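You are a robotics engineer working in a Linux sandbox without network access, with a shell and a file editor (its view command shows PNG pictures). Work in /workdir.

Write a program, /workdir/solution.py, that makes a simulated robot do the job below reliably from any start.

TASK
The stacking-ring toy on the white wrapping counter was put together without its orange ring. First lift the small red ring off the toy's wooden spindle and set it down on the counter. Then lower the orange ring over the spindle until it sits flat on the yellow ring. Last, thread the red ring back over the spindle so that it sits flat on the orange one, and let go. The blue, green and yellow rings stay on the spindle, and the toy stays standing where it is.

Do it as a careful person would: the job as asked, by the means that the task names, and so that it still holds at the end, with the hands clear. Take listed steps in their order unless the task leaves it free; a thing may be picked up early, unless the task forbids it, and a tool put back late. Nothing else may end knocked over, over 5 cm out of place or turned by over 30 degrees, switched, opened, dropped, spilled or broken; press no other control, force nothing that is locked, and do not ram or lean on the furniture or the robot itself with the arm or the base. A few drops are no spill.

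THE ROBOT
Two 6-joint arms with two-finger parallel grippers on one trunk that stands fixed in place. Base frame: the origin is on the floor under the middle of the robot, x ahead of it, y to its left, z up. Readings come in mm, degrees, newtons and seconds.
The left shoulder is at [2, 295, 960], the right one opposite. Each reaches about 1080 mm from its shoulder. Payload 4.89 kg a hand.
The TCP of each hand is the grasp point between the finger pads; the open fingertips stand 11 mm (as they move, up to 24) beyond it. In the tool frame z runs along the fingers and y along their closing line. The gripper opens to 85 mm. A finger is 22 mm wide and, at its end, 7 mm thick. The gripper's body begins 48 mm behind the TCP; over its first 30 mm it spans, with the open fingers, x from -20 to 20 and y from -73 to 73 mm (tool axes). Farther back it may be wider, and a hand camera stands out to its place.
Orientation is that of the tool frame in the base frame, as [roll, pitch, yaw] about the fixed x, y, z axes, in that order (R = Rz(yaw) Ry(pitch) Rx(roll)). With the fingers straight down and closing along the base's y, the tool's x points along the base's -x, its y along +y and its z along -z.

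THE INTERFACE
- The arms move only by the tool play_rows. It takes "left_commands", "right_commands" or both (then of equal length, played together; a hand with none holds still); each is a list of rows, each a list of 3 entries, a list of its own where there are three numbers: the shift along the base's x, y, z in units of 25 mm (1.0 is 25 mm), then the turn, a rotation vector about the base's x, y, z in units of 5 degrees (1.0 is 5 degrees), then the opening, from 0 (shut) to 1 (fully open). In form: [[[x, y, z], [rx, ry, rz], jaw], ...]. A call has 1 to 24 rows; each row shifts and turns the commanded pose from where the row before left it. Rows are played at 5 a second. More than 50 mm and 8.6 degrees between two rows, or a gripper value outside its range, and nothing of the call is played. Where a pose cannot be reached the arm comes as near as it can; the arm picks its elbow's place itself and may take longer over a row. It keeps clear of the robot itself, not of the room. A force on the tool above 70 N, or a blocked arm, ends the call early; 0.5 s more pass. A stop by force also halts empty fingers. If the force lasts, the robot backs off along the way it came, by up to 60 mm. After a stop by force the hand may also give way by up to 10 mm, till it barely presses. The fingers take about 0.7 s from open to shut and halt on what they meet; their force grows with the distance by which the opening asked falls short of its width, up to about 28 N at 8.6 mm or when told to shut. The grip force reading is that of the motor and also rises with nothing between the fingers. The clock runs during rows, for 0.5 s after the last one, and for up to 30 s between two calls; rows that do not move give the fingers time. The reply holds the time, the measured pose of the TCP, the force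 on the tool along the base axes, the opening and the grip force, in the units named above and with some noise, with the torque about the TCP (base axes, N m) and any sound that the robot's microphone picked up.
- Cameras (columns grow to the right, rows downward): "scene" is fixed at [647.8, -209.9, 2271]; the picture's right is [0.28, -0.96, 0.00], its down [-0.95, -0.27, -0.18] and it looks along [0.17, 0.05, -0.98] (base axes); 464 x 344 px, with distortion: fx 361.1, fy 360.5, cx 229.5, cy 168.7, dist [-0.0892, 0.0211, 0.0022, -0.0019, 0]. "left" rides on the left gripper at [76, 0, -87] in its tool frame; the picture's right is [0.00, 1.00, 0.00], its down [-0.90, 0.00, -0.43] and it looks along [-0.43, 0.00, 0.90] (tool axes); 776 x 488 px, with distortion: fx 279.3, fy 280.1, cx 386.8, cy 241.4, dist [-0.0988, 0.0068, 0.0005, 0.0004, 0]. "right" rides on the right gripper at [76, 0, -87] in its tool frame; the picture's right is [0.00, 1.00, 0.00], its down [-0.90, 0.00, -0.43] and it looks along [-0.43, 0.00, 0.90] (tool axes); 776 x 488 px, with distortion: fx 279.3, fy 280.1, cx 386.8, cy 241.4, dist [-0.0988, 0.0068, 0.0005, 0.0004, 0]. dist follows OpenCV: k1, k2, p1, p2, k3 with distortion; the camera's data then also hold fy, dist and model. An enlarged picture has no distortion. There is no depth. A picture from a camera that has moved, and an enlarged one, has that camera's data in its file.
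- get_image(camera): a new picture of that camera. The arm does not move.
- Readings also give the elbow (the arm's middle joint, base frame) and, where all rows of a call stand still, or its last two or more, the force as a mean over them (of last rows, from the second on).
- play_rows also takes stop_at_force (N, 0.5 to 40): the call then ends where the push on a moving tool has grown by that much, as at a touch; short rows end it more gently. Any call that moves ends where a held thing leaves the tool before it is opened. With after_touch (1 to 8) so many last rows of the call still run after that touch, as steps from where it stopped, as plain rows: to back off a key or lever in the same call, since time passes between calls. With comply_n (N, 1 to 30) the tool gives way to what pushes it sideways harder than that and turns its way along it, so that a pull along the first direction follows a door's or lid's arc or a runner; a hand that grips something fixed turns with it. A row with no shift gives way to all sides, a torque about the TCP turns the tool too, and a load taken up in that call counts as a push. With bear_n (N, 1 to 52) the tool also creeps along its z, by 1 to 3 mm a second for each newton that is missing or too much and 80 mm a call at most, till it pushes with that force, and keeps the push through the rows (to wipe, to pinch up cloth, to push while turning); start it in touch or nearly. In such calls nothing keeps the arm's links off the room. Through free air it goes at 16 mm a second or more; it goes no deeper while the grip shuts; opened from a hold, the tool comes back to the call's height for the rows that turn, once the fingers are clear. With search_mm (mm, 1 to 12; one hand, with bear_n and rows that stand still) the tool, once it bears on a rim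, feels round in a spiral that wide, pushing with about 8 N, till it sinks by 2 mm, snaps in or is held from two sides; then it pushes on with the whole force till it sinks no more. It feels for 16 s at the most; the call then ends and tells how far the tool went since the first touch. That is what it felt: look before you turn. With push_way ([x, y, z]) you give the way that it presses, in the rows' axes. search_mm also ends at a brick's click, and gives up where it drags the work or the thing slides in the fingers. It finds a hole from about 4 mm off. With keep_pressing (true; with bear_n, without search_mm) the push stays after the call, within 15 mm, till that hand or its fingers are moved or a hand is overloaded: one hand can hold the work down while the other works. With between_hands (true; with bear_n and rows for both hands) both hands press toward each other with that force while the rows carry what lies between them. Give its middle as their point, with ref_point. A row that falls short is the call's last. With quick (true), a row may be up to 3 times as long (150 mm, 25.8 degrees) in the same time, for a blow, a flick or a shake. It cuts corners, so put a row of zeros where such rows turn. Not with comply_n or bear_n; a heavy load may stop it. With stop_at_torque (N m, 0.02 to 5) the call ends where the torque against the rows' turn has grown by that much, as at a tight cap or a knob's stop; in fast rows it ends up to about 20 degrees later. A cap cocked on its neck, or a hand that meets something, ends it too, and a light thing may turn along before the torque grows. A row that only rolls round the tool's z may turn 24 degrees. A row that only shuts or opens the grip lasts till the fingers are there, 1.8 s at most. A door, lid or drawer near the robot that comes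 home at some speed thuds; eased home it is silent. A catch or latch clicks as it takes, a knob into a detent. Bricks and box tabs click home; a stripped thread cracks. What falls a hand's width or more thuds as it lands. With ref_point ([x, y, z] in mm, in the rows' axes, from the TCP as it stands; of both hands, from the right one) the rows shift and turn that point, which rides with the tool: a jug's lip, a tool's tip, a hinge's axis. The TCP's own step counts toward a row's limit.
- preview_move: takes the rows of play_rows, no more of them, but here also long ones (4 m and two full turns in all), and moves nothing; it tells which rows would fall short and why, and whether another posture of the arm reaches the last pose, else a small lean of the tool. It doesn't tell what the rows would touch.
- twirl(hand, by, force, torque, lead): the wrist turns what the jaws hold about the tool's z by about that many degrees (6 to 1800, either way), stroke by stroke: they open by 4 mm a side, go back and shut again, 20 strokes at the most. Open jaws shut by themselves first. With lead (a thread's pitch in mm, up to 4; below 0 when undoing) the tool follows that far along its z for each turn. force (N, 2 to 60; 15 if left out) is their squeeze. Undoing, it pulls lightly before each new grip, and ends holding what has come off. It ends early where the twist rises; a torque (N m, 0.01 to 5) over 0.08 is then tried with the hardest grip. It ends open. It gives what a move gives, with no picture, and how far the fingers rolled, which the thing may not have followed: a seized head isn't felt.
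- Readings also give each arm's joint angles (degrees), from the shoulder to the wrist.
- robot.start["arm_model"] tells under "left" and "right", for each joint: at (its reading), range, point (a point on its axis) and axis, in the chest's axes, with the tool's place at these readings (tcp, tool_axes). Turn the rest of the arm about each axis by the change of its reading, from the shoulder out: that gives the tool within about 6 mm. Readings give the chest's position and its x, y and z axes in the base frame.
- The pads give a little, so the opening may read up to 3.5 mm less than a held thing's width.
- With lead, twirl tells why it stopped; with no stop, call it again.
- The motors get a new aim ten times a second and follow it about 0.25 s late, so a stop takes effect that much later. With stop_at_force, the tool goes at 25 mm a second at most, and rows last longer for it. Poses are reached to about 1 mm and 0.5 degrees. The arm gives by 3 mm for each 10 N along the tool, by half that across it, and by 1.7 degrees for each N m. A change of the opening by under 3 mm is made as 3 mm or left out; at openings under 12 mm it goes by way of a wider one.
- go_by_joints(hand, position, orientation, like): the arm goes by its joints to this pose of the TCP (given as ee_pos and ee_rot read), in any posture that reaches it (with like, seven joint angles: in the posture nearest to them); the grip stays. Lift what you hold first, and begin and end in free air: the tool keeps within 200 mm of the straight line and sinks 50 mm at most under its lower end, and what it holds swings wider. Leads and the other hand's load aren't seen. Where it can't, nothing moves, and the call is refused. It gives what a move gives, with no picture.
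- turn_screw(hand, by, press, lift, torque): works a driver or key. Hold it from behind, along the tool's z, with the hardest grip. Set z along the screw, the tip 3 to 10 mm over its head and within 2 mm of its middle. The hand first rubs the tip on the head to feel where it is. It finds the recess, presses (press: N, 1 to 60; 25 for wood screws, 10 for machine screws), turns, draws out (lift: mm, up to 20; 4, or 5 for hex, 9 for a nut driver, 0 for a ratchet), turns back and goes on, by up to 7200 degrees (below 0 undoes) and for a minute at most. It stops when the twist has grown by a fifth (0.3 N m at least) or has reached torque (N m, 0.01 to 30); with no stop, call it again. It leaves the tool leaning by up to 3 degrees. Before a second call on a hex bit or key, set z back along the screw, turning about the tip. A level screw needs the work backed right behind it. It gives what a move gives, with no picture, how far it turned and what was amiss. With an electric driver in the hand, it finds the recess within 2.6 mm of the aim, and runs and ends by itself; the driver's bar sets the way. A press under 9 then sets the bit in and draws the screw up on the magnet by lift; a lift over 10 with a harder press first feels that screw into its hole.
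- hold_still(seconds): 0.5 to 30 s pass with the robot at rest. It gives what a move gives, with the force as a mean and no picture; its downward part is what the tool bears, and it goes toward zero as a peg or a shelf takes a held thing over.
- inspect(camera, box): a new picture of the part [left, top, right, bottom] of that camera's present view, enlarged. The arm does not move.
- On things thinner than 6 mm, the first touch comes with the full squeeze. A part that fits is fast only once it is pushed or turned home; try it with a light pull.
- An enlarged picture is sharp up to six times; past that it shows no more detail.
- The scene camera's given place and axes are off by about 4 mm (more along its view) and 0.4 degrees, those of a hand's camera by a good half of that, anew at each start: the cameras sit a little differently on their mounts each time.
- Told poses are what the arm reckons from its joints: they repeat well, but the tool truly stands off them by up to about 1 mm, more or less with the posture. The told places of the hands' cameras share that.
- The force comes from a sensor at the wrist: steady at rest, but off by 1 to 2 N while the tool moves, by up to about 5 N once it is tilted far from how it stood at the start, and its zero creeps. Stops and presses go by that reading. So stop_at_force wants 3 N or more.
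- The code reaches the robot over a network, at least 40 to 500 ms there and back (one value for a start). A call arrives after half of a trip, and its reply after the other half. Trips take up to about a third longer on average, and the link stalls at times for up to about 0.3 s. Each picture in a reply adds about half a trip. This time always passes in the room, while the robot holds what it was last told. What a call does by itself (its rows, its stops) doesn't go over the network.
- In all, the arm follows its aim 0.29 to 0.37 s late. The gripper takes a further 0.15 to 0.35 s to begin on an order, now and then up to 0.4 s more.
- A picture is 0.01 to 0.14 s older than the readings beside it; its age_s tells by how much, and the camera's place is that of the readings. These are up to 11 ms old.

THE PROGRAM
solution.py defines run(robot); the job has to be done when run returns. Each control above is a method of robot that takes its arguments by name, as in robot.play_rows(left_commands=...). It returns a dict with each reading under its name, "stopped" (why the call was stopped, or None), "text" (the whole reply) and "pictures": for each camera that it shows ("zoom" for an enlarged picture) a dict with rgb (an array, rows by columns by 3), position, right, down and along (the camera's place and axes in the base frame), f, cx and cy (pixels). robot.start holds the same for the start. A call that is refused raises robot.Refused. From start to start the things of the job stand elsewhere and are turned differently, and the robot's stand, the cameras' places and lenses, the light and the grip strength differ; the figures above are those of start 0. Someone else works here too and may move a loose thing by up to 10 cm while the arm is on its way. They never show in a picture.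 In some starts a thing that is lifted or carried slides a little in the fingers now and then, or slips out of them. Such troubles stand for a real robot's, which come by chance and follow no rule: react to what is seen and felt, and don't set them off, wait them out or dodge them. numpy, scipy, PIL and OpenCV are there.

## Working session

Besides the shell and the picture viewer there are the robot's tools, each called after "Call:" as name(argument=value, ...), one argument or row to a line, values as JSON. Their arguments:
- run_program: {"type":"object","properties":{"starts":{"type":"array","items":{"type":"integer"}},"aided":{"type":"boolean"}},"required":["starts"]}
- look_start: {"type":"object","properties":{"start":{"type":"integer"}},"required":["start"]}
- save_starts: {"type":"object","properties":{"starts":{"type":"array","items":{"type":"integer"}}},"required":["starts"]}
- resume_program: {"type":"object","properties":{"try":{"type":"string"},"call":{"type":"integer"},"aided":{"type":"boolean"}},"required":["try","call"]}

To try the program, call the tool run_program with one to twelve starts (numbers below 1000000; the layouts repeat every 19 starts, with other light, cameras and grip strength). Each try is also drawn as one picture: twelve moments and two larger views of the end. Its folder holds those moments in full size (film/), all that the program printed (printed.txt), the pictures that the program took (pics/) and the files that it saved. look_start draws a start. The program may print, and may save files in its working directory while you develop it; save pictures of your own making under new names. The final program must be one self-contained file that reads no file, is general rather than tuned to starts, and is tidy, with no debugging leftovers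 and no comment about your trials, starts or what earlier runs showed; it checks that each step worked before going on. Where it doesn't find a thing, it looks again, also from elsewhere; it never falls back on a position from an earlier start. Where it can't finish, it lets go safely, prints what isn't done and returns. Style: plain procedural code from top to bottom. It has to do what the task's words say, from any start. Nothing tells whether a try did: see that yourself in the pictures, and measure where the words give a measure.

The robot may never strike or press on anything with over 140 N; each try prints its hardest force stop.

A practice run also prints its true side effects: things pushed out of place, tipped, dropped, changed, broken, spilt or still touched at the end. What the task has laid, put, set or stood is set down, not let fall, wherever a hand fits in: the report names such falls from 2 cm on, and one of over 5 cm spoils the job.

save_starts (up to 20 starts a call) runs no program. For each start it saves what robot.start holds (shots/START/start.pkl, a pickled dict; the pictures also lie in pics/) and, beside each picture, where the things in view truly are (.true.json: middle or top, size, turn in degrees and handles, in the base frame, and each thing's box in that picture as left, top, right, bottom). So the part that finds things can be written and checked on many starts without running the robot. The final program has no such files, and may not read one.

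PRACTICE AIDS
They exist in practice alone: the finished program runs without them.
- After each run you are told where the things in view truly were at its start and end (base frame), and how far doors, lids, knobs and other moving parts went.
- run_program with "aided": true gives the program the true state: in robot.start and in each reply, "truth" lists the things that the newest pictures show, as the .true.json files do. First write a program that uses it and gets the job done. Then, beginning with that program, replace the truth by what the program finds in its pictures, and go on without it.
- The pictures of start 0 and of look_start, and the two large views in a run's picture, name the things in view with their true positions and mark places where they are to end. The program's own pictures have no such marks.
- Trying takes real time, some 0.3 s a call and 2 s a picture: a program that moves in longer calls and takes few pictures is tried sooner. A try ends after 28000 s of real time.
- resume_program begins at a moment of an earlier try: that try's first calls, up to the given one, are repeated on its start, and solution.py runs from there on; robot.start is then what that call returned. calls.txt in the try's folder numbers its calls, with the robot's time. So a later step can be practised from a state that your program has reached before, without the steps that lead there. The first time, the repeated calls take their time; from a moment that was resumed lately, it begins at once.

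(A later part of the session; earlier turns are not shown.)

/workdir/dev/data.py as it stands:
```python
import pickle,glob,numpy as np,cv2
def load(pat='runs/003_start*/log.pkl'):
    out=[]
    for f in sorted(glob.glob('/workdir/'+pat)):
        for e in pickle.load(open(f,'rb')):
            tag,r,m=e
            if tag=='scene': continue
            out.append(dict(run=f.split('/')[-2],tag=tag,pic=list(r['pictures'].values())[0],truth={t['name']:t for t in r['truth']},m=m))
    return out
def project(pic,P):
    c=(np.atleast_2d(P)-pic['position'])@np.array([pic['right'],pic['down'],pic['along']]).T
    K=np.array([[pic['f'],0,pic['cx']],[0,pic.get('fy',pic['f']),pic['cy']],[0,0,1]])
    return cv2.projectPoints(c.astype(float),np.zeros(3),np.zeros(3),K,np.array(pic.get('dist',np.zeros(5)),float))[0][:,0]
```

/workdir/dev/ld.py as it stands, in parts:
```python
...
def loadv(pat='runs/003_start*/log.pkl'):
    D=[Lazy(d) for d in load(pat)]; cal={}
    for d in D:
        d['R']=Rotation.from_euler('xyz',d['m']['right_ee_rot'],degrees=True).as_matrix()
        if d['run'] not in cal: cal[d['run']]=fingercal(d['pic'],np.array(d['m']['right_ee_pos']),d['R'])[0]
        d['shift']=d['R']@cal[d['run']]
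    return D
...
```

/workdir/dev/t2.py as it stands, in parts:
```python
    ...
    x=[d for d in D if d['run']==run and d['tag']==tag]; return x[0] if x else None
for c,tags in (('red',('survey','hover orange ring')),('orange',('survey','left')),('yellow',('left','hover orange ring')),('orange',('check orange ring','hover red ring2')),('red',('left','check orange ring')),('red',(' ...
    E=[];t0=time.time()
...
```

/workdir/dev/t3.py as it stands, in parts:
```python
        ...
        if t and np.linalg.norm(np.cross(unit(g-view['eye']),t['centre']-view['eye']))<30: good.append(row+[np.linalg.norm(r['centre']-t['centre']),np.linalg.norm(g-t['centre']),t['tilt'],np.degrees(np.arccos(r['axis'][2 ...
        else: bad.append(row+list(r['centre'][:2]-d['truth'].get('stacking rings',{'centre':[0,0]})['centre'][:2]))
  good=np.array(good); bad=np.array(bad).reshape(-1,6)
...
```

```bash
cd /workdir && cat > solution.py <<'EOF'
"""Put the orange ring into the stacking toy, between the yellow ring and the red one.

Lengths are in mm, angles in degrees and places in the base frame. Everything is found with the hand
cameras. The hand works leaning forward, so that its camera looks straight down on the ring it takes.
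"""
from types import SimpleNamespace

import cv2
import numpy as np
from numpy.linalg import norm
from scipy.ndimage import gaussian_filter1d, map_coordinates
from scipy.optimize import least_squares
from scipy.spatial.transform import Rotation

UP = np.array([0., 0., 1.])

# The toy. Heights are above the counter; TIERS holds the radius and top of each part that stays in place.
THICK = 21.6
HOLE = 14.
RADIUS = {"red": 28.8, "orange": 34.5, "yellow": 41.5}
YELLOW_LEVEL = 66.7
SPINDLE_RADIUS, SPINDLE_TOP = 9.3, 135.
TIERS = [(57.5, 13.), (54., 35.), (48., 56.), (41.5, 77.5), (SPINDLE_RADIUS, SPINDLE_TOP)]

# Range of hue and of saturation for each paint, after white balance.
PAINT = {"red": (-14, 11, .36, 1.), "orange": (12, 29, .54, 1.), "yellow": (39, 58, .42, 1.),
         "wood": (26, 38, .30, .56)}

# The job: which ring goes to which level above the yellow ring; level 0 is the counter.
STEPS = [("red", 0, "set the red ring down on the counter"),
         ("orange", 1, "lower the orange ring onto the yellow one"),
         ("red", 2, "thread the red ring back onto the orange one")]
TRIES = 14

# The hands. Places are those of the right hand; the left hand mirrors them.
SIDE = {"right": 1, "left": -1}
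FULL_GAP = 85.
LEAN = 40
REST = (380., -330., 1250.)
READY = (620., -200., 1180.)
LOOKOUTS = [(700., -140., 1180.), (600., -380., 1180.), (560., 30., 1180.), (860., -330., 1180.),
            (470., -200., 1180.)]
TRAVEL_HEIGHT = 195.
CARRY_HEIGHT = 42.
BERTH = 130.


class Setback(Exception):
    """Something did not go as planned; the step starts again from a fresh look."""


# ---------------------------------------------------------------- geometry

def unit(vectors):
    return vectors / norm(vectors, axis=-1, keepdims=True)


def heading(angle):
    return np.array([np.cos(np.radians(angle)), np.sin(np.radians(angle)), 0.])


def bearing(vector):
    return np.degrees(np.arctan2(vector[1], vector[0]))


def apart(one, other):
    """Level distance between points."""
    return norm((one - other)[..., :2], axis=-1)


def at_height(point, z):
    return np.array([point[0], point[1], z])


def circle(axis, count):
    first = unit(np.cross(axis, [.8, .6, .01]))
    angles = np.linspace(0, 2 * np.pi, count, endpoint=False)[:, None]
    return np.cos(angles) * first + np.sin(angles) * np.cross(axis, first)


def tilt_of(ring):
    return np.degrees(np.arccos(min(1., abs(ring.axis[2]))))


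def half_height(ring):
    return THICK / 2 + (RADIUS[ring.colour] - THICK / 2) * norm(ring.axis[:2])


def tool_axes(azimuth, lean):
    """The fingers lean from straight down toward the azimuth, close level and have the camera on top."""
    sin, cos = np.sin(np.radians(lean)), np.cos(np.radians(lean))
    x, z = cos * heading(azimuth) + sin * UP, sin * heading(azimuth) - cos * UP
    return np.column_stack([x, np.cross(z, x), z])


def facing(job, hand, point, swing=20, lean=LEAN):
    """Tool axes for working at a point, swung inward from the line of the arm to spare the wrist."""
    base = np.array(job.robot.start["arm_model"][hand]["point"][0])
    return tool_axes(bearing(point - base) + SIDE[hand] * swing, lean)


def fingertip(gap):
    """How far the fingertips stand beyond the TCP; they swing forward as they shut."""
    return np.sqrt(57.5 ** 2 - (gap / 2 - 5.5) ** 2) - 33


def pad_point(gap, turn, depth):
    """The point between the pads, in tool axes, that lies so far above their lowest corner."""
    inset = depth / (turn[2, 0] - turn[2, 2])
    return np.array([-11 + inset, 0, fingertip(gap) - inset])


def hand_hull(gap):
    """Points on the outside of the fingers, the gripper and the camera, in tool axes."""
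    tip = fingertip(gap)
    points = [(x, side * (gap / 2 + out), tip - back) for back, width in ((0, 7), (10, 9), (20, 12), (35, 22))
              for x in (-11, 11) for side in (-1, 1) for out in (0, width)]
    for z, thick, wide in ((-38, 18, max(gap / 2 + 31, 55)), (-60, 22, 73), (-87, 38, 73), (-120, 45, 45),
                           (-160, 48, 48)):
        points += [(x, y, z) for x in (-thick, thick) for y in np.linspace(-wide, wide, 11)]
    points += [(x, y, z) for x in (55, 100) for y in (-25, 0, 25) for z in (-62, -110)]
    return np.array(points, float)


def clearance(job, points, rings):
    """Least distance from the points to the toy and to the given rings, each taken as solid below its top."""
    posts = [(job.toy, radius, job.toy[2] + top) for radius, top in TIERS]
    posts += [(ring.centre, RADIUS[ring.colour], ring.centre[2] + half_height(ring)) for ring in rings]
    return min(np.maximum(apart(points, middle) - radius, points[:, 2] - top).min() for middle, radius, top in posts)


# ---------------------------------------------------------------- pictures

def make_view(picture):
    rgb = cv2.GaussianBlur(picture["rgb"].astype(np.float32), (0, 0), 0.6)
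    sample = rgb[::4, ::4].reshape(-1, 3)
    value = sample.max(axis=1)
    pale = (sample.min(axis=1) > 0.7 * value) & (value >= np.median(value))
    hsv = cv2.cvtColor(rgb / np.median(sample[pale] if pale.any() else sample, axis=0), cv2.COLOR_RGB2HSV)
    hsv[..., 0] = (hsv[..., 0] + 60) % 360 - 60
    f = picture["f"]
    return SimpleNamespace(
        hsv=hsv, grey=picture["rgb"].mean(axis=2), f=f, eye=np.array(picture["position"], float),
        axes=np.array([picture["right"], picture["down"], picture["along"]], float),
        lens=np.array([[f, 0, picture["cx"]], [0, picture.get("fy", f), picture["cy"]], [0, 0, 1.]]),
        dist=np.array(picture.get("dist", np.zeros(5)), float))


def to_pixels(view, points):
    local = (np.atleast_2d(points) - view.eye) @ view.axes.T
    return cv2.projectPoints(local, np.zeros(3), np.zeros(3), view.lens, view.dist)[0][:, 0]


def to_rays(view, pixels):
    flat = cv2.undistortPointsIter(np.asarray(pixels, float).reshape(-1, 1, 2), view.lens, view.dist, None, None,
                                   (cv2.TERM_CRITERIA_COUNT, 30, 0))[:, 0]
    return unit(np.column_stack([flat, np.ones(len(flat))]) @ view.axes)


def camera_shift(view, tcp, turn):
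    """The camera's true offset on its mount, from the edges of the open pads, and the share that agrees."""
    eye = turn.T @ (view.eye - tcp)
    normals, offsets = [], []
    for side in (-1, 1):
        y = side * FULL_GAP / 2
        edges = [((-11, y, z), (0, 0, 1)) for z in np.linspace(-18, 2, 8)]
        edges += [((x, y, fingertip(FULL_GAP)), (1, 0, 0)) for x in np.linspace(-4, 4, 5)]
        for point, along in edges:
            column, row = to_pixels(view, tcp + turn @ point)[0]
            columns = column + np.linspace(-12, 12, 97)
            profile = map_coordinates(view.grey, [np.full(97, row), columns], order=1)
            edge = columns[np.argmin(side * gaussian_filter1d(profile, 3, order=1))]
            normals.append(unit(np.cross(turn.T @ to_rays(view, [edge, row])[0], along)))
            offsets.append(normals[-1] @ (point - eye))
    fit = least_squares(lambda shift: np.array(normals) @ shift - offsets, np.zeros(3), loss="cauchy", f_scale=.3)
    return fit.x, np.mean(abs(fit.fun) < .5) * (norm(fit.x) < 12)


def look(job):
    """A new view from the working hand, corrected for how its camera sits."""
    view = make_view(job.robot.get_image(camera=job.hand)["pictures"][job.hand])
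    tcp, turn = pose(job)
    if job.trust[job.hand] < .9 and finger_gap(job) > FULL_GAP - 1:
        shift, trust = camera_shift(view, tcp, turn)
        if trust > job.trust[job.hand]:
            job.shift[job.hand], job.trust[job.hand] = shift, trust
    view.eye += turn @ job.shift[job.hand]
    return view


def outlines(view, paint):
    """The rays along the outer outline of each patch of a paint."""
    hue, saturation, value = cv2.split(view.hsv)
    low, high, least, most = PAINT[paint]
    mask = (hue > low) & (hue < high) & (saturation > least) & (saturation <= most) & (value > .22)
    mask = cv2.morphologyEx(mask.astype(np.uint8), cv2.MORPH_OPEN, np.ones((3, 3), np.uint8))
    contours = cv2.findContours(mask, cv2.RETR_EXTERNAL, cv2.CHAIN_APPROX_NONE)[0]
    return [to_rays(view, contour) for contour in contours if len(contour) > 20]


def rays_near(view, paint, point, reach):
    rays = np.vstack(outlines(view, paint) + [np.zeros((0, 3))])
    return rays[norm(np.cross(rays, point - view.eye), axis=1) < reach]


def ring_miss(view, rays, colour, centre, axis):
    """By how many pixels each ray passes outside a ring. A patch's outline lies a pixel inside the true one."""
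    wall = (RADIUS[colour] - HOLE) / 2
    squash = np.eye(3) + (2 * wall / THICK - 1) * np.outer(axis, axis)
    core = (RADIUS[colour] - wall) * circle(axis, 72) + squash @ (centre - view.eye)
    squares = (core ** 2).sum(axis=1) - (unit(rays @ squash) @ core.T) ** 2
    return (np.sqrt(np.maximum(squares.min(axis=1), 0)) - wall) * view.f / norm(centre - view.eye) + 1


def fit_ring(views, colour, guess, axis=None):
    """The ring near a guess that best fits the views, or None. Without an axis its tilt is fitted too."""
    seen = [(view, rays_near(view, colour, guess, RADIUS[colour] + 20)) for view in views]
    if min(len(rays) for _, rays in seen) < 25:
        return None

    def axis_of(tilt):
        return np.append(tilt * np.sinc(norm(tilt) / np.pi), np.cos(norm(tilt))) if axis is None else axis

    def misses(state, most):
        return [ring_miss(view, rays[::1 + len(rays) // most], colour, state[:3], axis_of(state[3:]))
                for view, rays in seen]

    def solve(state, scale, most):
        return least_squares(lambda state: np.concatenate(misses(state, most) + [state[3:]]), state,
                             loss="cauchy", f_scale=scale, x_scale=[1, 1, 1, .03, .03], max_nfev=15)

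    tilts = [np.zeros(2)]
    if axis is None:
        tilts += [*(.6 * circle(UP, 4)[:, :2]), *(1.4 * circle(UP, 6)[:, :2])]
    coarse = min((solve(np.append(guess, tilt), 2., 60) for tilt in tilts), key=lambda fit: fit.cost)
    state = solve(coarse.x, .8, 300).x
    every = misses(state, 10 ** 6)
    girths = [2 * np.pi * RADIUS[colour] * view.f / norm(state[:3] - view.eye) for view in views]
    support = [(abs(miss) < 2).sum() / girth for miss, girth in zip(every, girths)]
    spill = max((miss > 3).mean() for miss in every)
    if min(support) < .3 or np.mean(support) < .45 or spill > .25 or norm(state[:3] - guess) > 70:
        return None
    return SimpleNamespace(colour=colour, centre=state[:3], axis=axis_of(state[3:]), score=np.mean(support) - spill)


def sightings(job, views, colour):
    """Rings of a colour that the views show at a height where one can rest, the clearest first."""
    rings = []
    for view in views:
        for rays in outlines(view, colour):
            middle = unit(rays.mean(axis=0))
            across = circle(middle, 4)[:2]
            spread = 1000 * (rays @ across.T) / (rays @ middle)[:, None]
            offset, size = cv2.minEnclosingCircle(spread.astype(np.float32))
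            guess = view.eye + unit(1000 * middle + offset @ across) * RADIUS[colour] * np.hypot(1000, size) / size
            if could_rest(job, guess, 60) and all(norm(guess - ring.centre) > 40 for ring in rings):
                ring = fit_ring(views, colour, guess, UP if colour == "yellow" else None)
                if ring and could_rest(job, ring.centre, 30 / len(views) ** 2):
                    rings.append(ring)
    return sorted(rings, key=lambda ring: -ring.score)


def could_rest(job, centre, slack):
    if job.toy is None:
        return norm(centre[:2]) < 1200 and 600 < centre[2] < 1100
    highest = SPINDLE_TOP + 35 if apart(centre, job.toy) < 60 + slack else 45
    return apart(centre, job.toy) < 600 and THICK / 2 - slack < centre[2] - job.toy[2] < highest + slack


def fit_spindle(views, guess):
    """The foot of the spindle, from the wood that shows above the rings in two slanted views, or None."""
    dome = (SPINDLE_TOP - SPINDLE_RADIUS) * UP
    seen = [(view, rays_near(view, "wood", guess + dome, 20)) for view in views]
    if min(len(rays) for _, rays in seen) < 25:
        return None

    def misses(foot):
        shaft = foot + dome - np.outer(np.linspace(0, 30, 31), UP)
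        return [(norm(np.cross(rays[:, None], shaft - view.eye), axis=2).min(axis=1) - SPINDLE_RADIUS)
                * view.f / norm(shaft[0] - view.eye) + .5 for view, rays in seen]

    foot = guess
    for scale in (3., .7):
        foot = least_squares(lambda foot: np.concatenate(misses(foot) + [foot[2:] - guess[2]]), foot,
                             loss="cauchy", f_scale=scale).x
    agreed = min((abs(miss) < 1.5).mean() for miss in misses(foot))
    return at_height(foot, guess[2]) if agreed > .45 and norm(foot - guess) < 10 else None


def is_bare(views, spot, radius):
    """Whether every part of a disc on the counter shows white in at least one of the views."""
    points = spot + np.vstack([size * circle(UP, 48) for size in np.linspace(0, radius, 10)])
    white = np.zeros(len(points), bool)
    for view in views:
        rows_and_columns = to_pixels(view, points).T[::-1]
        saturation, value = (map_coordinates(view.hsv[..., k], rows_and_columns, order=0) for k in (1, 2))
        white |= (saturation < .18) & (value > .5)
    return white.mean() > .98


# ---------------------------------------------------------------- moving

def pose(job, hand=None):
    hand = hand or job.hand
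    turn = Rotation.from_euler("xyz", job.reading[hand + "_ee_rot"], degrees=True).as_matrix()
    return np.array(job.reading[hand + "_ee_pos"], float), turn


def finger_gap(job):
    return job.reading[job.hand + "_finger_gap"]


def mirrored(job, place):
    return np.array(place) * [1, SIDE[job.hand], 1]


def twist_between(start, end):
    return Rotation.from_matrix(end @ start.T).as_rotvec(degrees=True)


def reaches(job, hand, point, turn):
    start, start_turn = pose(job, hand)
    row = [((point - start) / 25).tolist(), (twist_between(start_turn, turn) / 5).tolist(), job.jaw]
    reply = job.robot.preview_move(**{hand + "_commands": [row]})
    return hand + " hand would fall short" not in reply


def play(job, steps, touch=None):
    """Play (shift, twist) steps. Tells whether a touch ended them; any other stop is a setback."""
    rows = [[(shift / 25).tolist(), (twist / 5).tolist(), job.jaw] for shift, twist in steps]
    options = {"stop_at_force": touch} if touch else {}
    for first in range(0, len(rows), 24):
        job.reading = job.robot.play_rows(**{job.hand + "_commands": rows[first:first + 24]}, **options)
        stopped = job.reading["stopped"]
        if job.held and (finger_gap(job) < 2 * RADIUS[job.held.colour] - 6 or "left the tool" in (stopped or "")):
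            colour, job.held = job.held.colour, None
            raise Setback(f"the {colour} ring slipped out of the fingers")
        if stopped and touch and "as was asked" in stopped:
            return True
        if stopped:
            raise Setback(stopped)
    return False


def move(job, path, turn=None, pace=30., touch=None):
    """Take the TCP through one or more points, turning evenly on the way. Tells whether it touched."""
    start, start_turn = pose(job)
    path = np.vstack([start, path])
    along = np.append(0, np.cumsum(norm(np.diff(path, axis=0), axis=1)))
    twist = np.zeros(3) if turn is None else twist_between(start_turn, turn)
    count = int(max(along[-1] / (4. if touch else pace), norm(twist) / 7.5)) + 1
    marks = np.linspace(0, along[-1], count + 1)
    points = np.column_stack([np.interp(marks, along, coordinate) for coordinate in path.T])
    steps = [(shift, twist / count) for shift in np.diff(points, axis=0)]
    return play(job, steps + [(np.zeros(3), np.zeros(3))], touch)


def set_gap(job, gap):
    job.jaw = min(1., gap / FULL_GAP)
    play(job, [(np.zeros(3), np.zeros(3))] * 4)


def safe_height(job):
    return READY[2] if job.toy is None else job.toy[2] + TRAVEL_HEIGHT


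def rise(job):
    tcp, _ = pose(job)
    if tcp[2] < safe_height(job) - 5:
        move(job, at_height(tcp, safe_height(job)), pace=20.)


def travel(job, point, turn):
    """Go to the place above a point with an empty hand, clear of everything on the counter."""
    rise(job)
    job.jaw = 1.
    move(job, at_height(point, max(point[2], safe_height(job))), turn)


def rest_hand(job):
    rise(job)
    job.jaw = 1.
    if pose(job)[1][2, 2] > -.99:
        move(job, mirrored(job, READY), tool_axes(SIDE[job.hand] * 45, 0))
    move(job, mirrored(job, REST), tool_axes(180, 0))


def use_hand(job, hand):
    """Put the working hand to rest and bring out the other one."""
    if hand != job.hand:
        rest_hand(job)
        job.hand = hand
        move(job, mirrored(job, READY), tool_axes(SIDE[hand] * 45, 0))


# ---------------------------------------------------------------- finding

def look_round(job, point, spread=45):
    """Two slanted views of a point, from either side of the arm's line."""
    turn = facing(job, job.hand, point)
    views = []
    for side in (-1, 1):
        place = at_height(point - 130 * heading(bearing(turn[:, 2]) + side * spread), safe_height(job))
        for _ in range(4):
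            if reaches(job, job.hand, place, turn):
                travel(job, place, turn)
                break
            place = place - 50 * heading(bearing(turn[:, 2]))
        views.append(look(job))
    return views


def lookout_views(job):
    for place in LOOKOUTS:
        place = mirrored(job, place)
        travel(job, place, facing(job, job.hand, place))
        yield look(job)


def toy_guesses(job):
    if job.toy is not None:
        yield job.toy
        job.toy = None
    for view in lookout_views(job):
        for yellow in sightings(job, [view], "yellow")[:2]:
            job.toy = yellow.centre - YELLOW_LEVEL * UP
            yield job.toy
            job.toy = None


def find_toy(job):
    """Measure the foot of the spindle with the working hand's camera."""
    for guess in toy_guesses(job):
        for spread in (45, 25):
            views = look_round(job, guess, spread)
            yellow = fit_ring(views, "yellow", guess + YELLOW_LEVEL * UP, UP)
            foot = fit_spindle(views, yellow.centre - YELLOW_LEVEL * UP) if yellow else None
            if foot is not None:
                job.toy, job.toy_views, job.toy_hand = foot, views, job.hand
                return
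    raise Setback("the toy is not to be seen")


def hand_for(job, point):
    return "left" if point[1] > job.toy[1] + 110 else "right"


def ring_guesses(job, colour):
    for view in job.toy_views:
        yield from sightings(job, [view], colour)[:2]
    for hand in sorted(SIDE, key=lambda hand: hand != job.hand):
        for place in LOOKOUTS:
            use_hand(job, hand)
            place = mirrored(job, place)
            travel(job, place, facing(job, hand, place))
            yield from sightings(job, [look(job)], colour)[:2]


def find_ring(job, colour):
    """The ring as two close views show it, and any other loose ring near it."""
    for ring in sightings(job, job.toy_views, colour):
        if apart(ring.centre, job.toy) < 60:
            return ring, []
    for guess in ring_guesses(job, colour):
        use_hand(job, hand_for(job, guess.centre))
        for spread in (45, 80):
            views = look_round(job, guess.centre, spread)
            for ring in sightings(job, views, colour)[:1]:
                other = "orange" if colour == "red" else "red"
                return ring, sightings(job, views, other)[:1] or sightings(job, views[:1], other)[:1]
    raise Setback(f"the {colour} ring is not to be seen")


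def is_level(ring):
    return tilt_of(ring) < 14


def is_threaded(job, ring):
    return apart(ring.centre, job.toy) < 9 and ring.centre[2] < job.toy[2] + SPINDLE_TOP and tilt_of(ring) < 30


def seat_height(job, level):
    return job.toy[2] + (YELLOW_LEVEL + level * THICK if level else THICK / 2)


def in_place(job, ring, level):
    return (is_level(ring) and abs(ring.centre[2] - seat_height(job, level)) < 6
            and is_threaded(job, ring) == (level > 0))


# ---------------------------------------------------------------- handling

def choose_posture(job, points, gap, depth, rings, axis=None):
    """A hand and tool axes that bring the pads to all the points without meeting anything, or None.

    With an axis, the fingers also have to close square to it.
    """
    choices = []
    for hand in SIDE:
        for lean, lean_cost in ((LEAN, 0), (50, 60), (25, 70), (10, 80)):
            for swing in range(10, 95, 10):
                turn = facing(job, hand, points[0], swing, lean)
                tcps = [point - turn @ pad_point(0 if axis is None else gap - 16, turn, depth) for point in points]
                room = min(clearance(job, tcp + hand_hull(gap) @ turn.T, rings) for tcp in tcps)
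                skew = 0 if axis is None else abs(turn[:, 1] @ axis)
                cost = lean_cost + abs(swing - 20) / 2 + 40 * (hand != job.hand) + 200 * skew - 5 * min(room, 12)
                cost += 100 * sum(norm(twist_between(turn, blocked)) < 18 for blocked in job.blocked)
                if room > 2 and skew < .25:
                    choices.append((cost, hand, turn, tcps))
    for _, hand, turn, tcps in sorted(choices, key=lambda choice: choice[0]):
        if all(reaches(job, hand, at_height(tcp, safe_height(job)), turn) for tcp in tcps):
            return hand, turn
    return None


def shift_ring(job, ring, rings):
    """With shut fingers, tip over a ring that stands on edge, or draw one into the open by its hole."""
    on_edge = tilt_of(ring) > 55
    ways = [sign * unit(at_height(ring.axis, 0)) for sign in (-1, 1)] if on_edge else list(circle(UP, 12))
    open_place = job.toy + 1.3 * BERTH * heading(-80 * SIDE[job.hand])

    def promise(way):
        room = min(clearance(job, ring.centre + length * way + RADIUS[ring.colour] * circle(UP, 16), rings)
                   for length in (25, 60))
        return min(room, 20) - apart(ring.centre + 60 * way, open_place) / 6

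    for way in sorted(ways, key=promise, reverse=True)[:5]:
        start = ring.centre + (.55 * RADIUS[ring.colour] * UP - 36 * way if on_edge else 0)
        posture = choose_posture(job, [start, start + 60 * way], 0, 0, rings)
        if posture:
            hand, turn = posture
            use_hand(job, hand)
            tcp = start - turn @ pad_point(0, turn, 0)
            travel(job, tcp, turn)
            set_gap(job, 0)
            move(job, tcp + 45 * UP, turn)
            lift = 1.5 if move(job, tcp, turn, touch=3) else 0
            move(job, pose(job)[0] + lift * UP)
            move(job, pose(job)[0] + 60 * way, touch=6)
            rise(job)
            return
    raise Setback(f"neither hand can get at the {ring.colour} ring")


def take(job, ring, turn):
    """Go down round the ring, looking at it on the way, and shut the fingers on it."""
    width = 2 * RADIUS[ring.colour]
    pad = pad_point(width, turn, 9.)
    centre, axis = ring.centre, UP if is_level(ring) else ring.axis
    travel(job, centre - turn @ pad, turn)
    job.jaw = min(1., (width + 16) / FULL_GAP)
    for height in (60, 28, 0):
        target = centre - turn @ pad + height * UP
        if move(job, target, turn, pace=20., touch=None if height else 4) and pose(job)[0][2] > target[2] + 3:
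            job.blocked.append(turn)
            raise Setback("the fingers met something on the way down")
        seen = fit_ring([look(job)], ring.colour, centre, axis)
        if not seen or apart(seen.centre, centre) > (12 if height else 4):
            raise Setback(f"the {ring.colour} ring is no longer where it was")
        print("   near", height, (seen.centre - centre).round(1), seen.centre.round(1), round(seen.score, 2))
        centre = seen.centre
    set_gap(job, 0)
    play(job, [(np.zeros(3), np.zeros(3))] * 2)
    if abs(finger_gap(job) - width) > 6:
        raise Setback(f"the fingers did not get hold of the {ring.colour} ring")
    job.held = SimpleNamespace(colour=ring.colour, centre=pad, axis=turn.T @ axis)
    check_hold(job)


def held_ring(job):
    tcp, turn = pose(job)
    return SimpleNamespace(colour=job.held.colour, centre=tcp + turn @ job.held.centre, axis=turn @ job.held.axis)


def check_hold(job):
    """Measure anew how the ring sits between the fingers. Gives the view."""
    view, ring = look(job), held_ring(job)
    seen = fit_ring([view], ring.colour, ring.centre, ring.axis)
    if not seen or norm(seen.centre - ring.centre) > 10:
        play(job, [(np.zeros(3), np.zeros(3))])
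        raise Setback(f"the {ring.colour} ring sits badly in the fingers")
    tcp, turn = pose(job)
    print("   hold", (seen.centre - ring.centre).round(1), seen.centre.round(1), round(seen.score, 2), finger_gap(job))
    job.held.centre = turn.T @ (seen.centre - tcp)
    return view


def carry(job, path, turn=None, touch=None):
    """Like move, but for the middle of the held ring."""
    offset = (pose(job)[1] if turn is None else turn) @ job.held.centre
    return move(job, np.array(path) - offset, turn, pace=22., touch=touch)


def clear_height(job):
    """The height at which the held ring passes over the spindle."""
    return job.toy[2] + SPINDLE_TOP + half_height(held_ring(job)) + 9


def beside_toy(job, height):
    """The place on the working hand's side where rings go up to the spindle and come down from it."""
    return at_height(job.toy + BERTH * heading(-90 * SIDE[job.hand]), height)


def lift_from_toy(job):
    """Lift the held ring off the toy and bring it down beside it."""
    ring = held_ring(job)
    line = job.toy if is_threaded(job, ring) else ring.centre
    path = [at_height(line, ring.centre[2] + 6), at_height(line, max(clear_height(job), ring.centre[2] + 8))]
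    if carry(job, path, touch=6):
        raise Setback(f"the {ring.colour} ring catches on the toy")
    carry(job, beside_toy(job, clear_height(job)), facing(job, job.hand, job.toy))
    carry(job, beside_toy(job, job.toy[2] + CARRY_HEIGHT + half_height(held_ring(job)) - THICK / 2))


def carry_round_toy(job, place, turn):
    """Carry the held ring to a place: low and round the toy where there is room, else over it."""
    if apart(held_ring(job).centre, job.toy) < 60:
        lift_from_toy(job)
    ring, start_turn = held_ring(job), pose(job)[1]
    low = job.toy[2] + CARRY_HEIGHT + half_height(ring) - THICK / 2
    first = bearing(ring.centre - job.toy)
    sweep = (bearing(place - job.toy) - first + 180) % 360 - 180
    path = [job.toy + BERTH * heading(first + part * sweep) for part in np.linspace(0, 1, 9)] + [place]
    path = [at_height(point, low) for point in path]
    hull = hand_hull(finger_gap(job)) - job.held.centre
    if min(clearance(job, point + hull @ axes.T, []) for point in path for axes in (start_turn, turn)) < 8:
        low = clear_height(job) + 15
        path = [at_height(place, low)]
    carry(job, at_height(ring.centre, max(low, ring.centre[2])))
    carry(job, path, turn)


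def free_spots(job):
    """Bare places on the counter near the toy that the working hand can get to, the handiest first."""
    for distance in (140, 190):
        for angle in (40, 55, 125, 70, 145, 90, 110):
            spot = job.toy + distance * heading(-angle * SIDE[job.hand])
            turn = facing(job, job.hand, spot)
            if is_bare(job.toy_views, spot, 55) and reaches(job, job.hand, at_height(spot, safe_height(job)), turn):
                yield spot, turn


def let_go(job):
    job.held = None
    set_gap(job, max(finger_gap(job), 2 * RADIUS["red"]) + 16)
    rise(job)


def set_down(job):
    """Lower the held ring until the bare counter bears it, and let go."""
    for spot, turn in free_spots(job):
        carry_round_toy(job, spot, turn)
        resting = job.toy[2] + half_height(held_ring(job))
        carry(job, at_height(spot, resting + 31))
        if carry(job, at_height(spot, resting - 10), touch=4) and held_ring(job).centre[2] < resting + 10:
            print("   down", held_ring(job).centre.round(1), round(resting, 1))
            let_go(job)
            return
    raise Setback("there is no free place on the counter")


def thread(job, level):
    """Bring the held ring over the spindle, lower it until the ring beneath bears it, and let go."""
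    ring, seat = held_ring(job), seat_height(job, level)
    if is_threaded(job, ring):
        carry(job, at_height(job.toy, seat + 15), touch=6)
    else:
        turn = facing(job, job.hand, job.toy)
        carry_round_toy(job, beside_toy(job, 0), turn)
        carry(job, beside_toy(job, clear_height(job)), turn)
        yellow = fit_ring([check_hold(job)], "yellow", job.toy + YELLOW_LEVEL * UP, UP)
        if not yellow or apart(yellow.centre, job.toy) > 10:
            raise Setback("the toy is no longer where it was")
        carry(job, at_height(job.toy, clear_height(job)), turn)
        check_hold(job)
        carry(job, at_height(job.toy, clear_height(job)), turn)
    touched = carry(job, at_height(job.toy, seat - 10), touch=4)
    print("   seat", touched, held_ring(job).centre.round(1), round(seat, 1), job.reading[job.hand + "_contact_force"])
    if not touched or held_ring(job).centre[2] > seat + 9:
        raise Setback(f"the {ring.colour} ring does not come to rest where it should")
    let_go(job)


def bring_ring(job, ring, others, level):
    """One try at getting a ring to its level. Tells whether it was set down there."""
    if is_threaded(job, ring):
        posture = job.hand, facing(job, job.hand, job.toy)
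    elif tilt_of(ring) > 55 and apart(ring.centre, job.toy) > 60:
        posture = None
    else:
        posture = choose_posture(job, [ring.centre], 2 * RADIUS[ring.colour] + 16, 9., others,
                                 UP if is_level(ring) else ring.axis)
    if posture is None:
        shift_ring(job, ring, others)
        return False
    hand, turn = posture
    use_hand(job, hand)
    if job.toy_hand != hand:
        find_toy(job)
    take(job, ring, turn)
    ready = norm(facing(job, hand, job.toy) @ job.held.axis - UP * job.held.axis @ turn[2] ** 0 * 0) >= 0
    ready = abs(facing(job, hand, job.toy)[2] @ job.held.axis) > .995
    if level and ready:
        thread(job, level)
    else:
        set_down(job)
    return ready


def recover(job):
    """Leave the hand empty and clear: set down what it still holds, or else just open it."""
    for _ in range(3):
        try:
            if job.held:
                set_down(job)
            elif pose(job)[0][2] < safe_height(job) - 5 or job.jaw == 0:
                let_go(job)
            return
        except (Setback, job.robot.Refused) as setback:
            print("Setback:", setback)


def do_step(job, colour, level):
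    """Bring a ring to its level and see that it is there. Tells whether that worked."""
    laid = False
    for _ in range(TRIES):
        try:
            find_toy(job)
            ring, others = find_ring(job, colour)
            print(job.reading["clock"], job.hand, "toy", job.toy.round(1), colour, ring.centre.round(1), round(tilt_of(ring)), round(ring.score, 2), len(others))
            if laid and in_place(job, ring, level):
                return True
            laid = False
            laid = bring_ring(job, ring, others, level)
        except (Setback, job.robot.Refused) as setback:
            print("Setback:", setback, job.reading["clock"], pose(job)[0])
            recover(job)
    return False


def run(robot):
    job = SimpleNamespace(robot=robot, reading=robot.start, hand="left", jaw=1., held=None, blocked=[],
                          toy=None, toy_views=[], toy_hand=None,
                          shift={hand: np.zeros(3) for hand in SIDE}, trust={hand: .6 for hand in SIDE})
    use_hand(job, "right")
    for number, (colour, level, _) in enumerate(STEPS):
        if not do_step(job, colour, level):
            print("Not done:", "; ".join(words for _, _, words in STEPS[number:]))
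            break
    else:
        print("Done: the orange ring sits on the yellow one and the red ring on top.")
    rest_hand(job)
    print(job.reading["clock"], job.trust, job.shift)
EOF
sed -i '/ready = norm(facing/d' solution.py && python -c "import solution" && wc -l solution.py
cd dev && cat > t5.py <<'EOF'
import sys; sys.path.insert(0,'..')
from solution import *; import solution as S
from data import load
np.set_printoptions(suppress=True,linewidth=200)
D=load(); cal={}
def V(d):
    R=Rotation.from_euler('xyz',d['m']['right_ee_rot'],degrees=True).as_matrix(); v=make_view(d['pic'])
    if d['run'] not in cal: cal[d['run']]=camera_shift(v,np.array(d['m']['right_ee_pos']),R)
    v.eye+=R@cal[d['run']][0]; return v
runs=sorted({d['run'] for d in D})
def G(run,tag):
    x=[d for d in D if d['run']==run and d['tag']==tag]; return x[0] if x else None
for r in runs: V(G(r,'survey'))
print([round(float(c[1]),2) for c in cal.values()])
def rep(n,E):
    E=np.array(E); print(n,len(E),'med',np.median(E,0).round(2),'min',E.min(0).round(2),'max',E.max(0).round(2))
for tags in (('survey','left'),('left','hover orange ring'),('check orange ring','hover red ring'),('check red ring',)):
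    E=[]
    for r in runs:
        ds=[G(r,t) if t!='hover red ring' else [d for d in D if d['run']==r and d['tag']==t][-1] for t in tags]; vs=[V(d) for d in ds]
        T=np.array(G(r,'survey')['truth']['stacking rings']['centre'],float); T[2]=900
        y=fit_ring(vs,'yellow',T+[2,2,70],UP)
        f=fit_spindle(vs,y.centre-YELLOW_LEVEL*UP) if y else None
        if f is None: print('fail',r,tags,y is None)
        else: E.append(np.r_[f-T,y.score])
    rep(tags,E)
for c,tag in (('red','near red ring'),('red','at red ring'),('red','shut red ring'),('red','up red ring'),('red','over red ring'),('orange','near orange ring'),('orange','shut orange ring'),('orange','up orange ring'),('orange','over orange ring')):
    E=[]
    for d in D:
        t=d['truth'].get(c+' ring')
        if d['tag']!=tag or not t or t['tilt']>10: continue
        v=V(d); C=np.array(t['centre'],float)
        if norm(C-d['m']['right_ee_pos'])>50: continue
        y=fit_ring([v],c,C+[2,-2,2],UP)
        if y: E.append(np.r_[y.centre-C,y.score])
        else: print('fail',d['run'],tag)
    rep(tag,E)
EOF
OMP_NUM_THREADS=1 python t5.py
```

```text
752 solution.py
[0.92, 0.88, 0.96, 1.0, 0.96, 1.0, 1.0, 1.0, 0.85, 1.0, 0.92, 0.96]
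('survey', 'left') 12 med [-0.34  1.78 -0.68  0.66] min [-0.92  0.07 -1.99  0.65] max [0.74 2.26 0.46 0.7 ]
('left', 'hover orange ring') 12 med [-0.34  0.64 -0.19  0.79] min [-0.77 -0.26 -1.21  0.65] max [0.82 1.57 0.91 0.92]
fail 003_start7 ('check orange ring', 'hover red ring') True
('check orange ring', 'hover red ring') 11 med [-0.51  0.4  -1.26  0.51] min [-1.01 -0.72 -2.7   0.49] max [0.36 2.95 1.07 0.8 ]
fail 003_start10 ('check red ring',) False
fail 003_start17 ('check red ring',) False
fail 003_start7 ('check red ring',) False
fail 003_start9 ('check red ring',) False
('check red ring',) 8 med [ 1.32  2.11 -2.39  0.5 ] min [ 0.61  0.92 -3.76  0.5 ] max [10.09 20.84 -1.78  0.64]
fail 003_start7 near red ring
near red ring 22 med [-0.1   0.3  -0.27  0.92] min [-0.72 -0.57 -1.77  0.91] max [0.55 1.87 1.34 0.93]
fail 003_start7 at red ring
at red ring 22 med [-0.06  0.24 -0.32  0.92] min [-0.6  -0.62 -1.89  0.91] max [0.77 1.81 1.05 0.93]
fail 003_start7 shut red ring
shut red ring 22 med [ 0.02  0.36 -0.68  0.72] min [-0.67 -0.23 -1.99  0.68] max [0.71 1.72 0.75 0.75]
up red ring 9 med [-0.11  0.55 -0.5   0.73] min [-0.43 -0.06 -1.59  0.72] max [0.6  1.56 0.08 0.74]
over red ring 9 med [-0.23  0.37 -0.51  0.72] min [-0.82 -0.84 -1.72  0.71] max [ 0.52  1.33 -0.03  0.75]
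near orange ring 12 med [-0.29  0.28 -0.64  0.93] min [-0.85 -0.52 -1.5   0.92] max [ 0.12  0.8  -0.11  0.93]
shut orange ring 12 med [-0.15  0.34 -1.28  0.86] min [-1.54 -0.35 -1.95  0.82] max [ 0.79  0.79 -0.34  0.9 ]
up orange ring 10 med [-0.09  0.47 -0.81  0.85] min [-1.53 -0.14 -1.8   0.82] max [0.7  0.92 0.01 0.87]
over orange ring 10 med [-0.23  0.63 -0.95  0.83] min [-0.4  -0.12 -1.89  0.76] max [0.19 1.51 0.02 0.88]
```

Call:
run_program(
  starts=[0,1,2,7],
)

```text
start 0: the program ran to its end; ended at 181 s after 150 calls; force stops 0; side effects: none; picture: runs/007_start0/film.png
truly, at the start (base frame, mm): red ring middle [910.0, 0.0, 988.0], turned -90.0 degrees; wrapping counter top [1010.0, -50.0, 900.0], turned -90.0 degrees; orange ring middle [752.0, -28.0, 911.0], turned -178.0 degrees; stacking rings middle [910.0, 0.0, 967.0], turned -90.0 degrees; gift card middle [860.0, -300.0, 900.0], turned -90.0 degrees
truly, at the end (base frame, mm): red ring middle [910.0, 1.0, 1010.0], turned -95.0 degrees; wrapping counter top [1010.0, -50.0, 900.0], turned -90.0 degrees; orange ring middle [911.0, 1.0, 988.0], turned -178.0 degrees; stacking rings middle [910.0, 0.0, 967.0], turned -90.0 degrees
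truly, parts that move: top wrapping unit drawer slides from 0 (shut) to 475 (open) mm: 0 at the start, 0 to 0 on the way, 0 at the end; ink pad lid turns from 0 (shut) to 180 (open) degrees: 179.3 at the start, 179.3 to 179.3 on the way, 179.3 at the end; second wrapping unit drawer slides from 0 (shut) to 475 (open) mm: 0 at the start, 0 to 0 on the way, 0 at the end
14.0 right toy [9.095e+02 3.000e-01 8.997e+02] red [9.100e+02 6.000e-01 9.896e+02] 7 0.96 0
   near 60 [-0.6 -0.3 -2. ] [9.094e+02 3.000e-01 9.877e+02] 0.92
   near 28 [ 0.4 -0.1  0.8] [9.098e+02 2.000e-01 9.884e+02] 0.92
   near 0 [-0.1 -0.1 -0.3] [9.096e+02 1.000e-01 9.881e+02] 0.92
   hold [-0.3 -0.1 -0.6] [9.096e+02 6.000e-01 9.880e+02] 0.71 56.4
   down [1017.2  -89.9  910.8] 910.6
54.4 right toy [9.096e+02 8.000e-01 9.004e+02] red [1017.   -89.   912.4] 3 0.89 1
67.1 right toy [9.097e+02 9.000e-01 9.006e+02] orange [751.7 -26.9 911.4] 2 0.89 1
   near 60 [ 0.  -0.9 -0.7] [751.7 -27.8 910.6] 0.93
   near 28 [-0.1  0.  -0.3] [751.6 -27.8 910.3] 0.93
   near 0 [ 0.1  0.  -0.1] [751.7 -27.8 910.2] 0.92
   hold [ 0.2  0.3 -1.4] [752.7 -28.1 909.7] 0.83 69.6
   hold [-0.3  0.3  0.4] [ 910.  -129.  1056.3] 0.85 69.1
   hold [ 0.1 -0.3  0.1] [9.0930e+02 7.0000e-01 1.0562e+03] 0.84 69.1
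   seat True [9.105e+02 7.000e-01 9.875e+02] 988.9 [-1.4, 0.0, -0.6]
101.5 right toy [9.094e+02 6.000e-01 9.006e+02] orange [910.1   1.3 988.5] 1 0.83 0
110.9 right toy [9.096e+02 5.000e-01 9.003e+02] red [1017.1  -88.7  912.5] 2 0.89 1
   near 60 [-0.1 -0.8 -1.9] [1017.   -89.5  910.6] 0.91
   near 28 [-0.1 -0.2 -0.2] [1016.9  -89.6  910.4] 0.92
   near 0 [ 0.2 -0.1 -0. ] [1017.1  -89.7  910.3] 0.92
   hold [ 0.2  0.1 -1. ] [1017.1  -89.3  909.9] 0.72 56.4
Setback: the red ring slipped out of the fingers 128.1 [ 905.8 -133.5 1069.1]
141.2 right toy [9.095e+02 3.000e-01 9.007e+02] red [ 940.1 -120.7  912.5] 3 0.89 1
   near 60 [-0.  -0.7 -1.6] [ 940.  -121.4  910.9] 0.91
   near 28 [ 0.2 -0.4 -1. ] [ 940.3 -121.7  909.9] 0.92
   near 0 [-0.1  0.   0.2] [ 940.1 -121.7  910.2] 0.92
   hold [-0.2 -0.1 -0.6] [ 940.1 -121.   909.5] 0.71 55.7
   hold [0.2 0.2 0.3] [ 909.1 -129.  1055.9] 0.72 55.7
   hold [-0.2 -0.   0.2] [ 9.0930e+02 -4.0000e-01  1.0551e+03] 0.71 55.7
   seat True [ 910.     1.1 1009.1] 1010.6 [-1.3, -0.2, 0.4]
173.2 right toy [9.093e+02 6.000e-01 9.003e+02] red [ 909.4    1.3 1010. ] 5 0.96 0
Done: the orange ring sits on the yellow one and the red ring on top.
181.3 {'right': np.float64(0.9230769230769231), 'left': 0.6} {'right': array([ 0.58793562, -1.39363814, -0.070169  ]), 'left': array([0., 0., 0.])}

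start 1: the program ran to its end; ended at 1742 s after 904 calls; force stops 4, the hardest at 80 N; side effects: ring toy red tipped; ring toy red on the floor; ring toy was pushed out of place; ring toy red was dropped, not set down; picture: runs/007_start1/film.png
truly, at the start (base frame, mm): red ring middle [810.0, 0.0, 988.0], turned -90.0 degrees; wrapping counter top [910.0, -50.0, 900.0], turned -90.0 degrees; orange ring middle [648.0, -70.0, 911.0], turned -88.0 degrees; stacking rings middle [810.0, 0.0, 967.0], turned -90.0 degrees; gift card middle [760.0, -300.0, 900.0], turned -90.0 degrees; yellow ring middle [810.0, 0.0, 967.0], turned -90.0 degrees; green ring middle [810.0, 0.0, 945.0], turned -90.0 degrees
truly, at the end (base frame, mm): red ring middle [-93.0, 646.0, 11.0], turned 50.0 degrees; wrapping counter top [910.0, -50.0, 900.0], turned -90.0 degrees; orange ring middle [648.0, -70.0, 911.0], turned -88.0 degrees; stacking rings middle [821.0, -126.0, 967.0], turned -96.0 degrees
truly, parts that move: top wrapping unit drawer slides from 0 (shut) to 475 (open) mm: 0 at the start, 0 to 0 on the way, 0 at the end; ink pad lid turns from 0 (shut) to 180 (open) degrees: 179.3 at the start, 179.3 to 179.3 on the way, 179.3 at the end; second wrapping unit drawer slides from 0 (shut) to 475 (open) mm: 0 at the start, 0 to 0 on the way, 0 at the end
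15.2 right toy [8.093e+02 7.000e-01 8.989e+02] red [809.7   1.2 989.4] 8 0.97 0
   near 60 [-0.4 -0.3 -2.6] [8.094e+02 9.000e-01 9.868e+02] 0.91
   near 28 [0.2 0.  1.3] [8.095e+02 9.000e-01 9.880e+02] 0.93
   near 0 [0.2 0.1 0.1] [809.7   1.  988.1] 0.93
   hold [ 1.2  1.7 -0.8] [810.7   2.2 988.1] 0.7 54.8
Setback: stopped in row 7 (right hand): the force on the tool passed its limit at 78 N (the readings are from after the stop); the commanded pose is now the measured one 37.0 [ 805.8 -135.8  999.9]
Setback: stopped in row 4 (right hand): the force on the tool passed its limit at 80 N (the readings are from after the stop); the commanded pose is now the measured one
Setback: stopped in row 4 (right hand): the force on the tool passed its limit at 78 N (the readings are from after the stop); the commanded pose is now the measured one
Setback: stopped in row 4 (right hand): the force on the tool passed its limit at 78 N (the readings are from after the stop); the commanded pose is now the measured one
Setback: the red ring is not to be seen 189.6 [ 470.4  199.8 1179.5]
   down [739.7 -11.4 901.7] 911.0
Setback: the red ring is not to be seen 352.1 [ 469.2 -199.7 1179.5]
Setback: the red ring is not to be seen 480.7 [ 469.9  200.6 1180.1]
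Setback: the red ring is not to be seen 610.9 [ 469.7 -199.7 1180.3]
Setback: the red ring is not to be seen 739.1 [ 470.7  199.4 1179.7]
Setback: the red ring is not to be seen 869.0 [ 470.6 -200.  1180.3]
Setback: the red ring is not to be seen 997.2 [ 470.8  200.1 1179.5]
1072.3 right toy [ 821.9 -126.2  900.9] red [ 903.4 -403.8  949.6] 23 0.26 1
Setback: the red ring is no longer where it was 1083.8 [ 898.  -404.9 1022.4]
Setback: the red ring is not to be seen 1217.6 [ 469.1  200.  1179.6]
Setback: the red ring is not to be seen 1347.8 [ 469.9 -200.6 1179.8]
Setback: the red ring is not to be seen 1476.1 [ 469.9  200.  1180.3]
Setback: the red ring is not to be seen 1605.9 [ 469.7 -199.8 1179.9]
Setback: the red ring is not to be seen 1734.8 [ 470.6  199.6 1180.4]
Not done: set the red ring down on the counter; lower the orange ring onto the yellow one; thread the red ring back onto the orange one
1742.1 {'right': np.float64(0.9230769230769231), 'left': np.float64(0.9230769230769231)} {'right': array([ 0.47987377, -0.94687657, -1.98359651]), 'left': array([-0.83947384,  0.48391179, -2.05741749])}

start 2: the program ran to its end; ended at 216 s after 140 calls; force stops 0; side effects: none; picture: runs/007_start2/film.png
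truly, at the start (base frame, mm): red ring middle [910.0, -50.0, 988.0], turned -90.0 degrees; wrapping counter top [1010.0, -100.0, 900.0], turned -90.0 degrees; orange ring middle [759.0, 73.0, 911.0], turned -60.0 degrees; stacking rings middle [910.0, -50.0, 967.0], turned -90.0 degrees
truly, at the end (base frame, mm): red ring middle [910.0, -49.0, 1010.0], turned -90.0 degrees; wrapping counter top [1010.0, -100.0, 900.0], turned -90.0 degrees; orange ring middle [911.0, -50.0, 988.0], turned -63.0 degrees; stacking rings middle [910.0, -50.0, 967.0], turned -90.0 degrees
truly, parts that move: top wrapping unit drawer slides from 0 (shut) to 475 (open) mm: 0 at the start, 0 to 0 on the way, 0 at the end; ink pad lid turns from 0 (shut) to 180 (open) degrees: 179.3 at the start, 179.3 to 179.3 on the way, 179.3 at the end; second wrapping unit drawer slides from 0 (shut) to 475 (open) mm: 0 at the start, 0 to 0 on the way, 0 at the end
15.9 right toy [909.  -49.1 898.3] red [909.3 -48.4 988.3] 8 0.96 0
   near 60 [-0.2 -0.4 -2.5] [909.2 -48.7 985.8] 0.91
   near 28 [-0.1 -0.4  0.9] [909.1 -49.2 986.7] 0.92
   near 0 [0.2 0.2 0.3] [909.3 -48.9 987. ] 0.92
   hold [ 0.4  1.1 -0.4] [908.9 -48.2 987.2] 0.72 56.8
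   down [1016.9 -139.6  909.7] 909.2
63.1 right toy [909.  -48.4 899.1] red [1016.3 -138.9  910.9] 2 0.89 1
89.7 left toy [908.9 -48.3 899. ] orange [760.2  73.3 911.4] 3 0.79 1
   near 60 [-0.8 -0.2 -1.2] [759.4  73.1 910.2] 0.92
   near 28 [-0.4 -0.   0.1] [759.   73.1 910.3] 0.92
   near 0 [-0.2 -0.3 -0. ] [758.7  72.7 910.2] 0.92
   hold [ 0.1 -0.4 -1.3] [758.9  72.5 909.4] 0.86 70.0
   hold [0.2 0.2 0.2] [ 910.7   81.5 1055.8] 0.83 70.0
   hold [ 0.1 -0.2  0. ] [ 910.7  -48.5 1055. ] 0.82 70.0
   seat True [911.2 -49.4 987.3] 988.4 [0.0, 0.5, -3.6]
135.8 left toy [910.6 -49.4 899.4] orange [911.7 -49.2 987.6] 3 0.77 0
162.3 right toy [910.6 -49.3 899.5] red [1016.3 -139.1  910.6] 2 0.89 1
   near 60 [ 0.3 -0.6 -1.2] [1016.6 -139.7  909.4] 0.91
   near 28 [-0.1 -0.1 -0.2] [1016.5 -139.8  909.2] 0.92
   near 0 [ 0.6  0.  -0.2] [1017.1 -139.8  909. ] 0.92
   hold [-0.   0.4 -0.9] [1017.  -139.3  908.5] 0.73 56.8
   hold [ 0.2 -0.1  0.2] [ 909.2 -178.5 1054.5] 0.74 56.8
   hold [-0.4 -0.3  0.2] [ 908.4  -48.2 1053.4] 0.74 56.8
   seat True [ 908.7  -47.6 1008.1] 1008.9 [-0.1, -1.9, 3.0]
207.2 right toy [908.8 -48.5 898.5] red [ 908.6  -47.4 1008.3] 5 0.95 0
Done: the orange ring sits on the yellow one and the red ring on top.
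216.0 {'right': np.float64(1.0), 'left': np.float64(1.0)} {'right': array([ 1.26538028,  0.97292899, -2.7187905 ]), 'left': array([ 0.49016935,  0.41945514, -1.62583444])}

start 7: the program ran to its end; ended at 183 s after 122 calls; force stops 0; side effects: none; picture: runs/007_start7/film.png
truly, at the start (base frame, mm): red ring middle [810.0, 0.0, 988.0], turned -90.0 degrees; wrapping counter top [910.0, -50.0, 900.0], turned -90.0 degrees; orange ring middle [678.0, -96.0, 911.0], turned -22.0 degrees; stacking rings middle [810.0, 0.0, 967.0], turned -90.0 degrees
truly, at the end (base frame, mm): red ring middle [811.0, -1.0, 1010.0], turned -94.0 degrees; wrapping counter top [910.0, -50.0, 900.0], turned -90.0 degrees; orange ring middle [810.0, 0.0, 988.0], turned -21.0 degrees; stacking rings middle [810.0, 0.0, 967.0], turned -90.0 degrees
truly, parts that move: top wrapping unit drawer slides from 0 (shut) to 475 (open) mm: 0 at the start, 0 to 0 on the way, 0 at the end; ink pad lid turns from 0 (shut) to 180 (open) degrees: 179.3 at the start, 179.3 to 179.3 on the way, 179.3 at the end; second wrapping unit drawer slides from 0 (shut) to 475 (open) mm: 0 at the start, 0 to 0 on the way, 0 at the end
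16.1 right toy [ 8.1e+02 -3.0e-01  9.0e+02] red [810.3  -0.  989.7] 8 0.96 0
   near 60 [-0.4  0.2 -1.5] [8.099e+02 2.000e-01 9.883e+02] 0.91
   near 28 [ 0.  -0.4  0.7] [ 8.099e+02 -3.000e-01  9.889e+02] 0.92
   near 0 [ 0.2  0.5 -0.3] [8.101e+02 2.000e-01 9.887e+02] 0.93
   hold [ 1.2  1.5 -0.5] [811.9   1.  988.8] 0.67 54.8
   down [917.7 -90.2 911.2] 910.8
64.8 right toy [ 8.103e+02 -2.000e-01  9.008e+02] red [917.5 -90.1 912.3] 2 0.89 1
80.8 right toy [ 8.104e+02 -2.000e-01  9.007e+02] orange [677.7 -95.5 911.5] 1 0.89 1
   near 60 [-0.2 -0.7 -0.6] [677.5 -96.2 910.9] 0.92
   near 28 [0.3 0.3 0. ] [677.8 -95.9 911. ] 0.92
   near 0 [ 0.1 -0.2 -0.2] [677.9 -96.1 910.8] 0.92
   hold [ 0.4  0.1 -1.6] [678.1 -95.8 910.2] 0.86 67.6
   hold [-0.4  0.1  0.1] [ 810.5 -130.  1055.6] 0.8 67.6
   hold [ 0.3 -0.5 -0.3] [ 8.1090e+02 -7.0000e-01  1.0556e+03] 0.8 67.6
   seat True [ 8.099e+02 -9.000e-01  9.875e+02] 989.0 [0.8, 2.4, -0.1]
122.3 right toy [ 8.101e+02 -7.000e-01  9.005e+02] orange [ 8.096e+02 -2.000e-01  9.887e+02] 1 0.81 0
135.0 right toy [ 8.104e+02 -7.000e-01  9.002e+02] red [917.4 -89.8 912.6] 3 0.89 1
   near 60 [ 0.1 -0.5 -1.4] [917.5 -90.3 911.3] 0.92
   near 28 [ 0.  -0.1 -0.2] [917.5 -90.5 911. ] 0.92
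   near 0 [ 0.6 -0.1 -0.1] [918.1 -90.6 910.9] 0.92
   hold [ 0.3  0.1 -1.4] [917.9 -90.1 910.5] 0.7 54.8
   hold [-0.1  0.3  0. ] [ 810.3 -130.7 1054.6] 0.69 54.8
   hold [0.1 0.  0.2] [ 8.1040e+02 -6.0000e-01  1.0561e+03] 0.69 54.8
   seat True [ 8.1140e+02 -5.0000e-01  1.0097e+03] 1010.1 [1.0, 2.0, 0.2]
175.1 right toy [ 8.102e+02 -6.000e-01  9.008e+02] red [ 810.6   -1.1 1010.3] 5 0.95 0
Done: the orange ring sits on the yellow one and the red ring on top.
183.2 {'right': np.float64(0.9230769230769231), 'left': 0.6} {'right': array([-3.26334414, -0.76263942,  3.59491038]), 'left': array([0., 0., 0.])}
```

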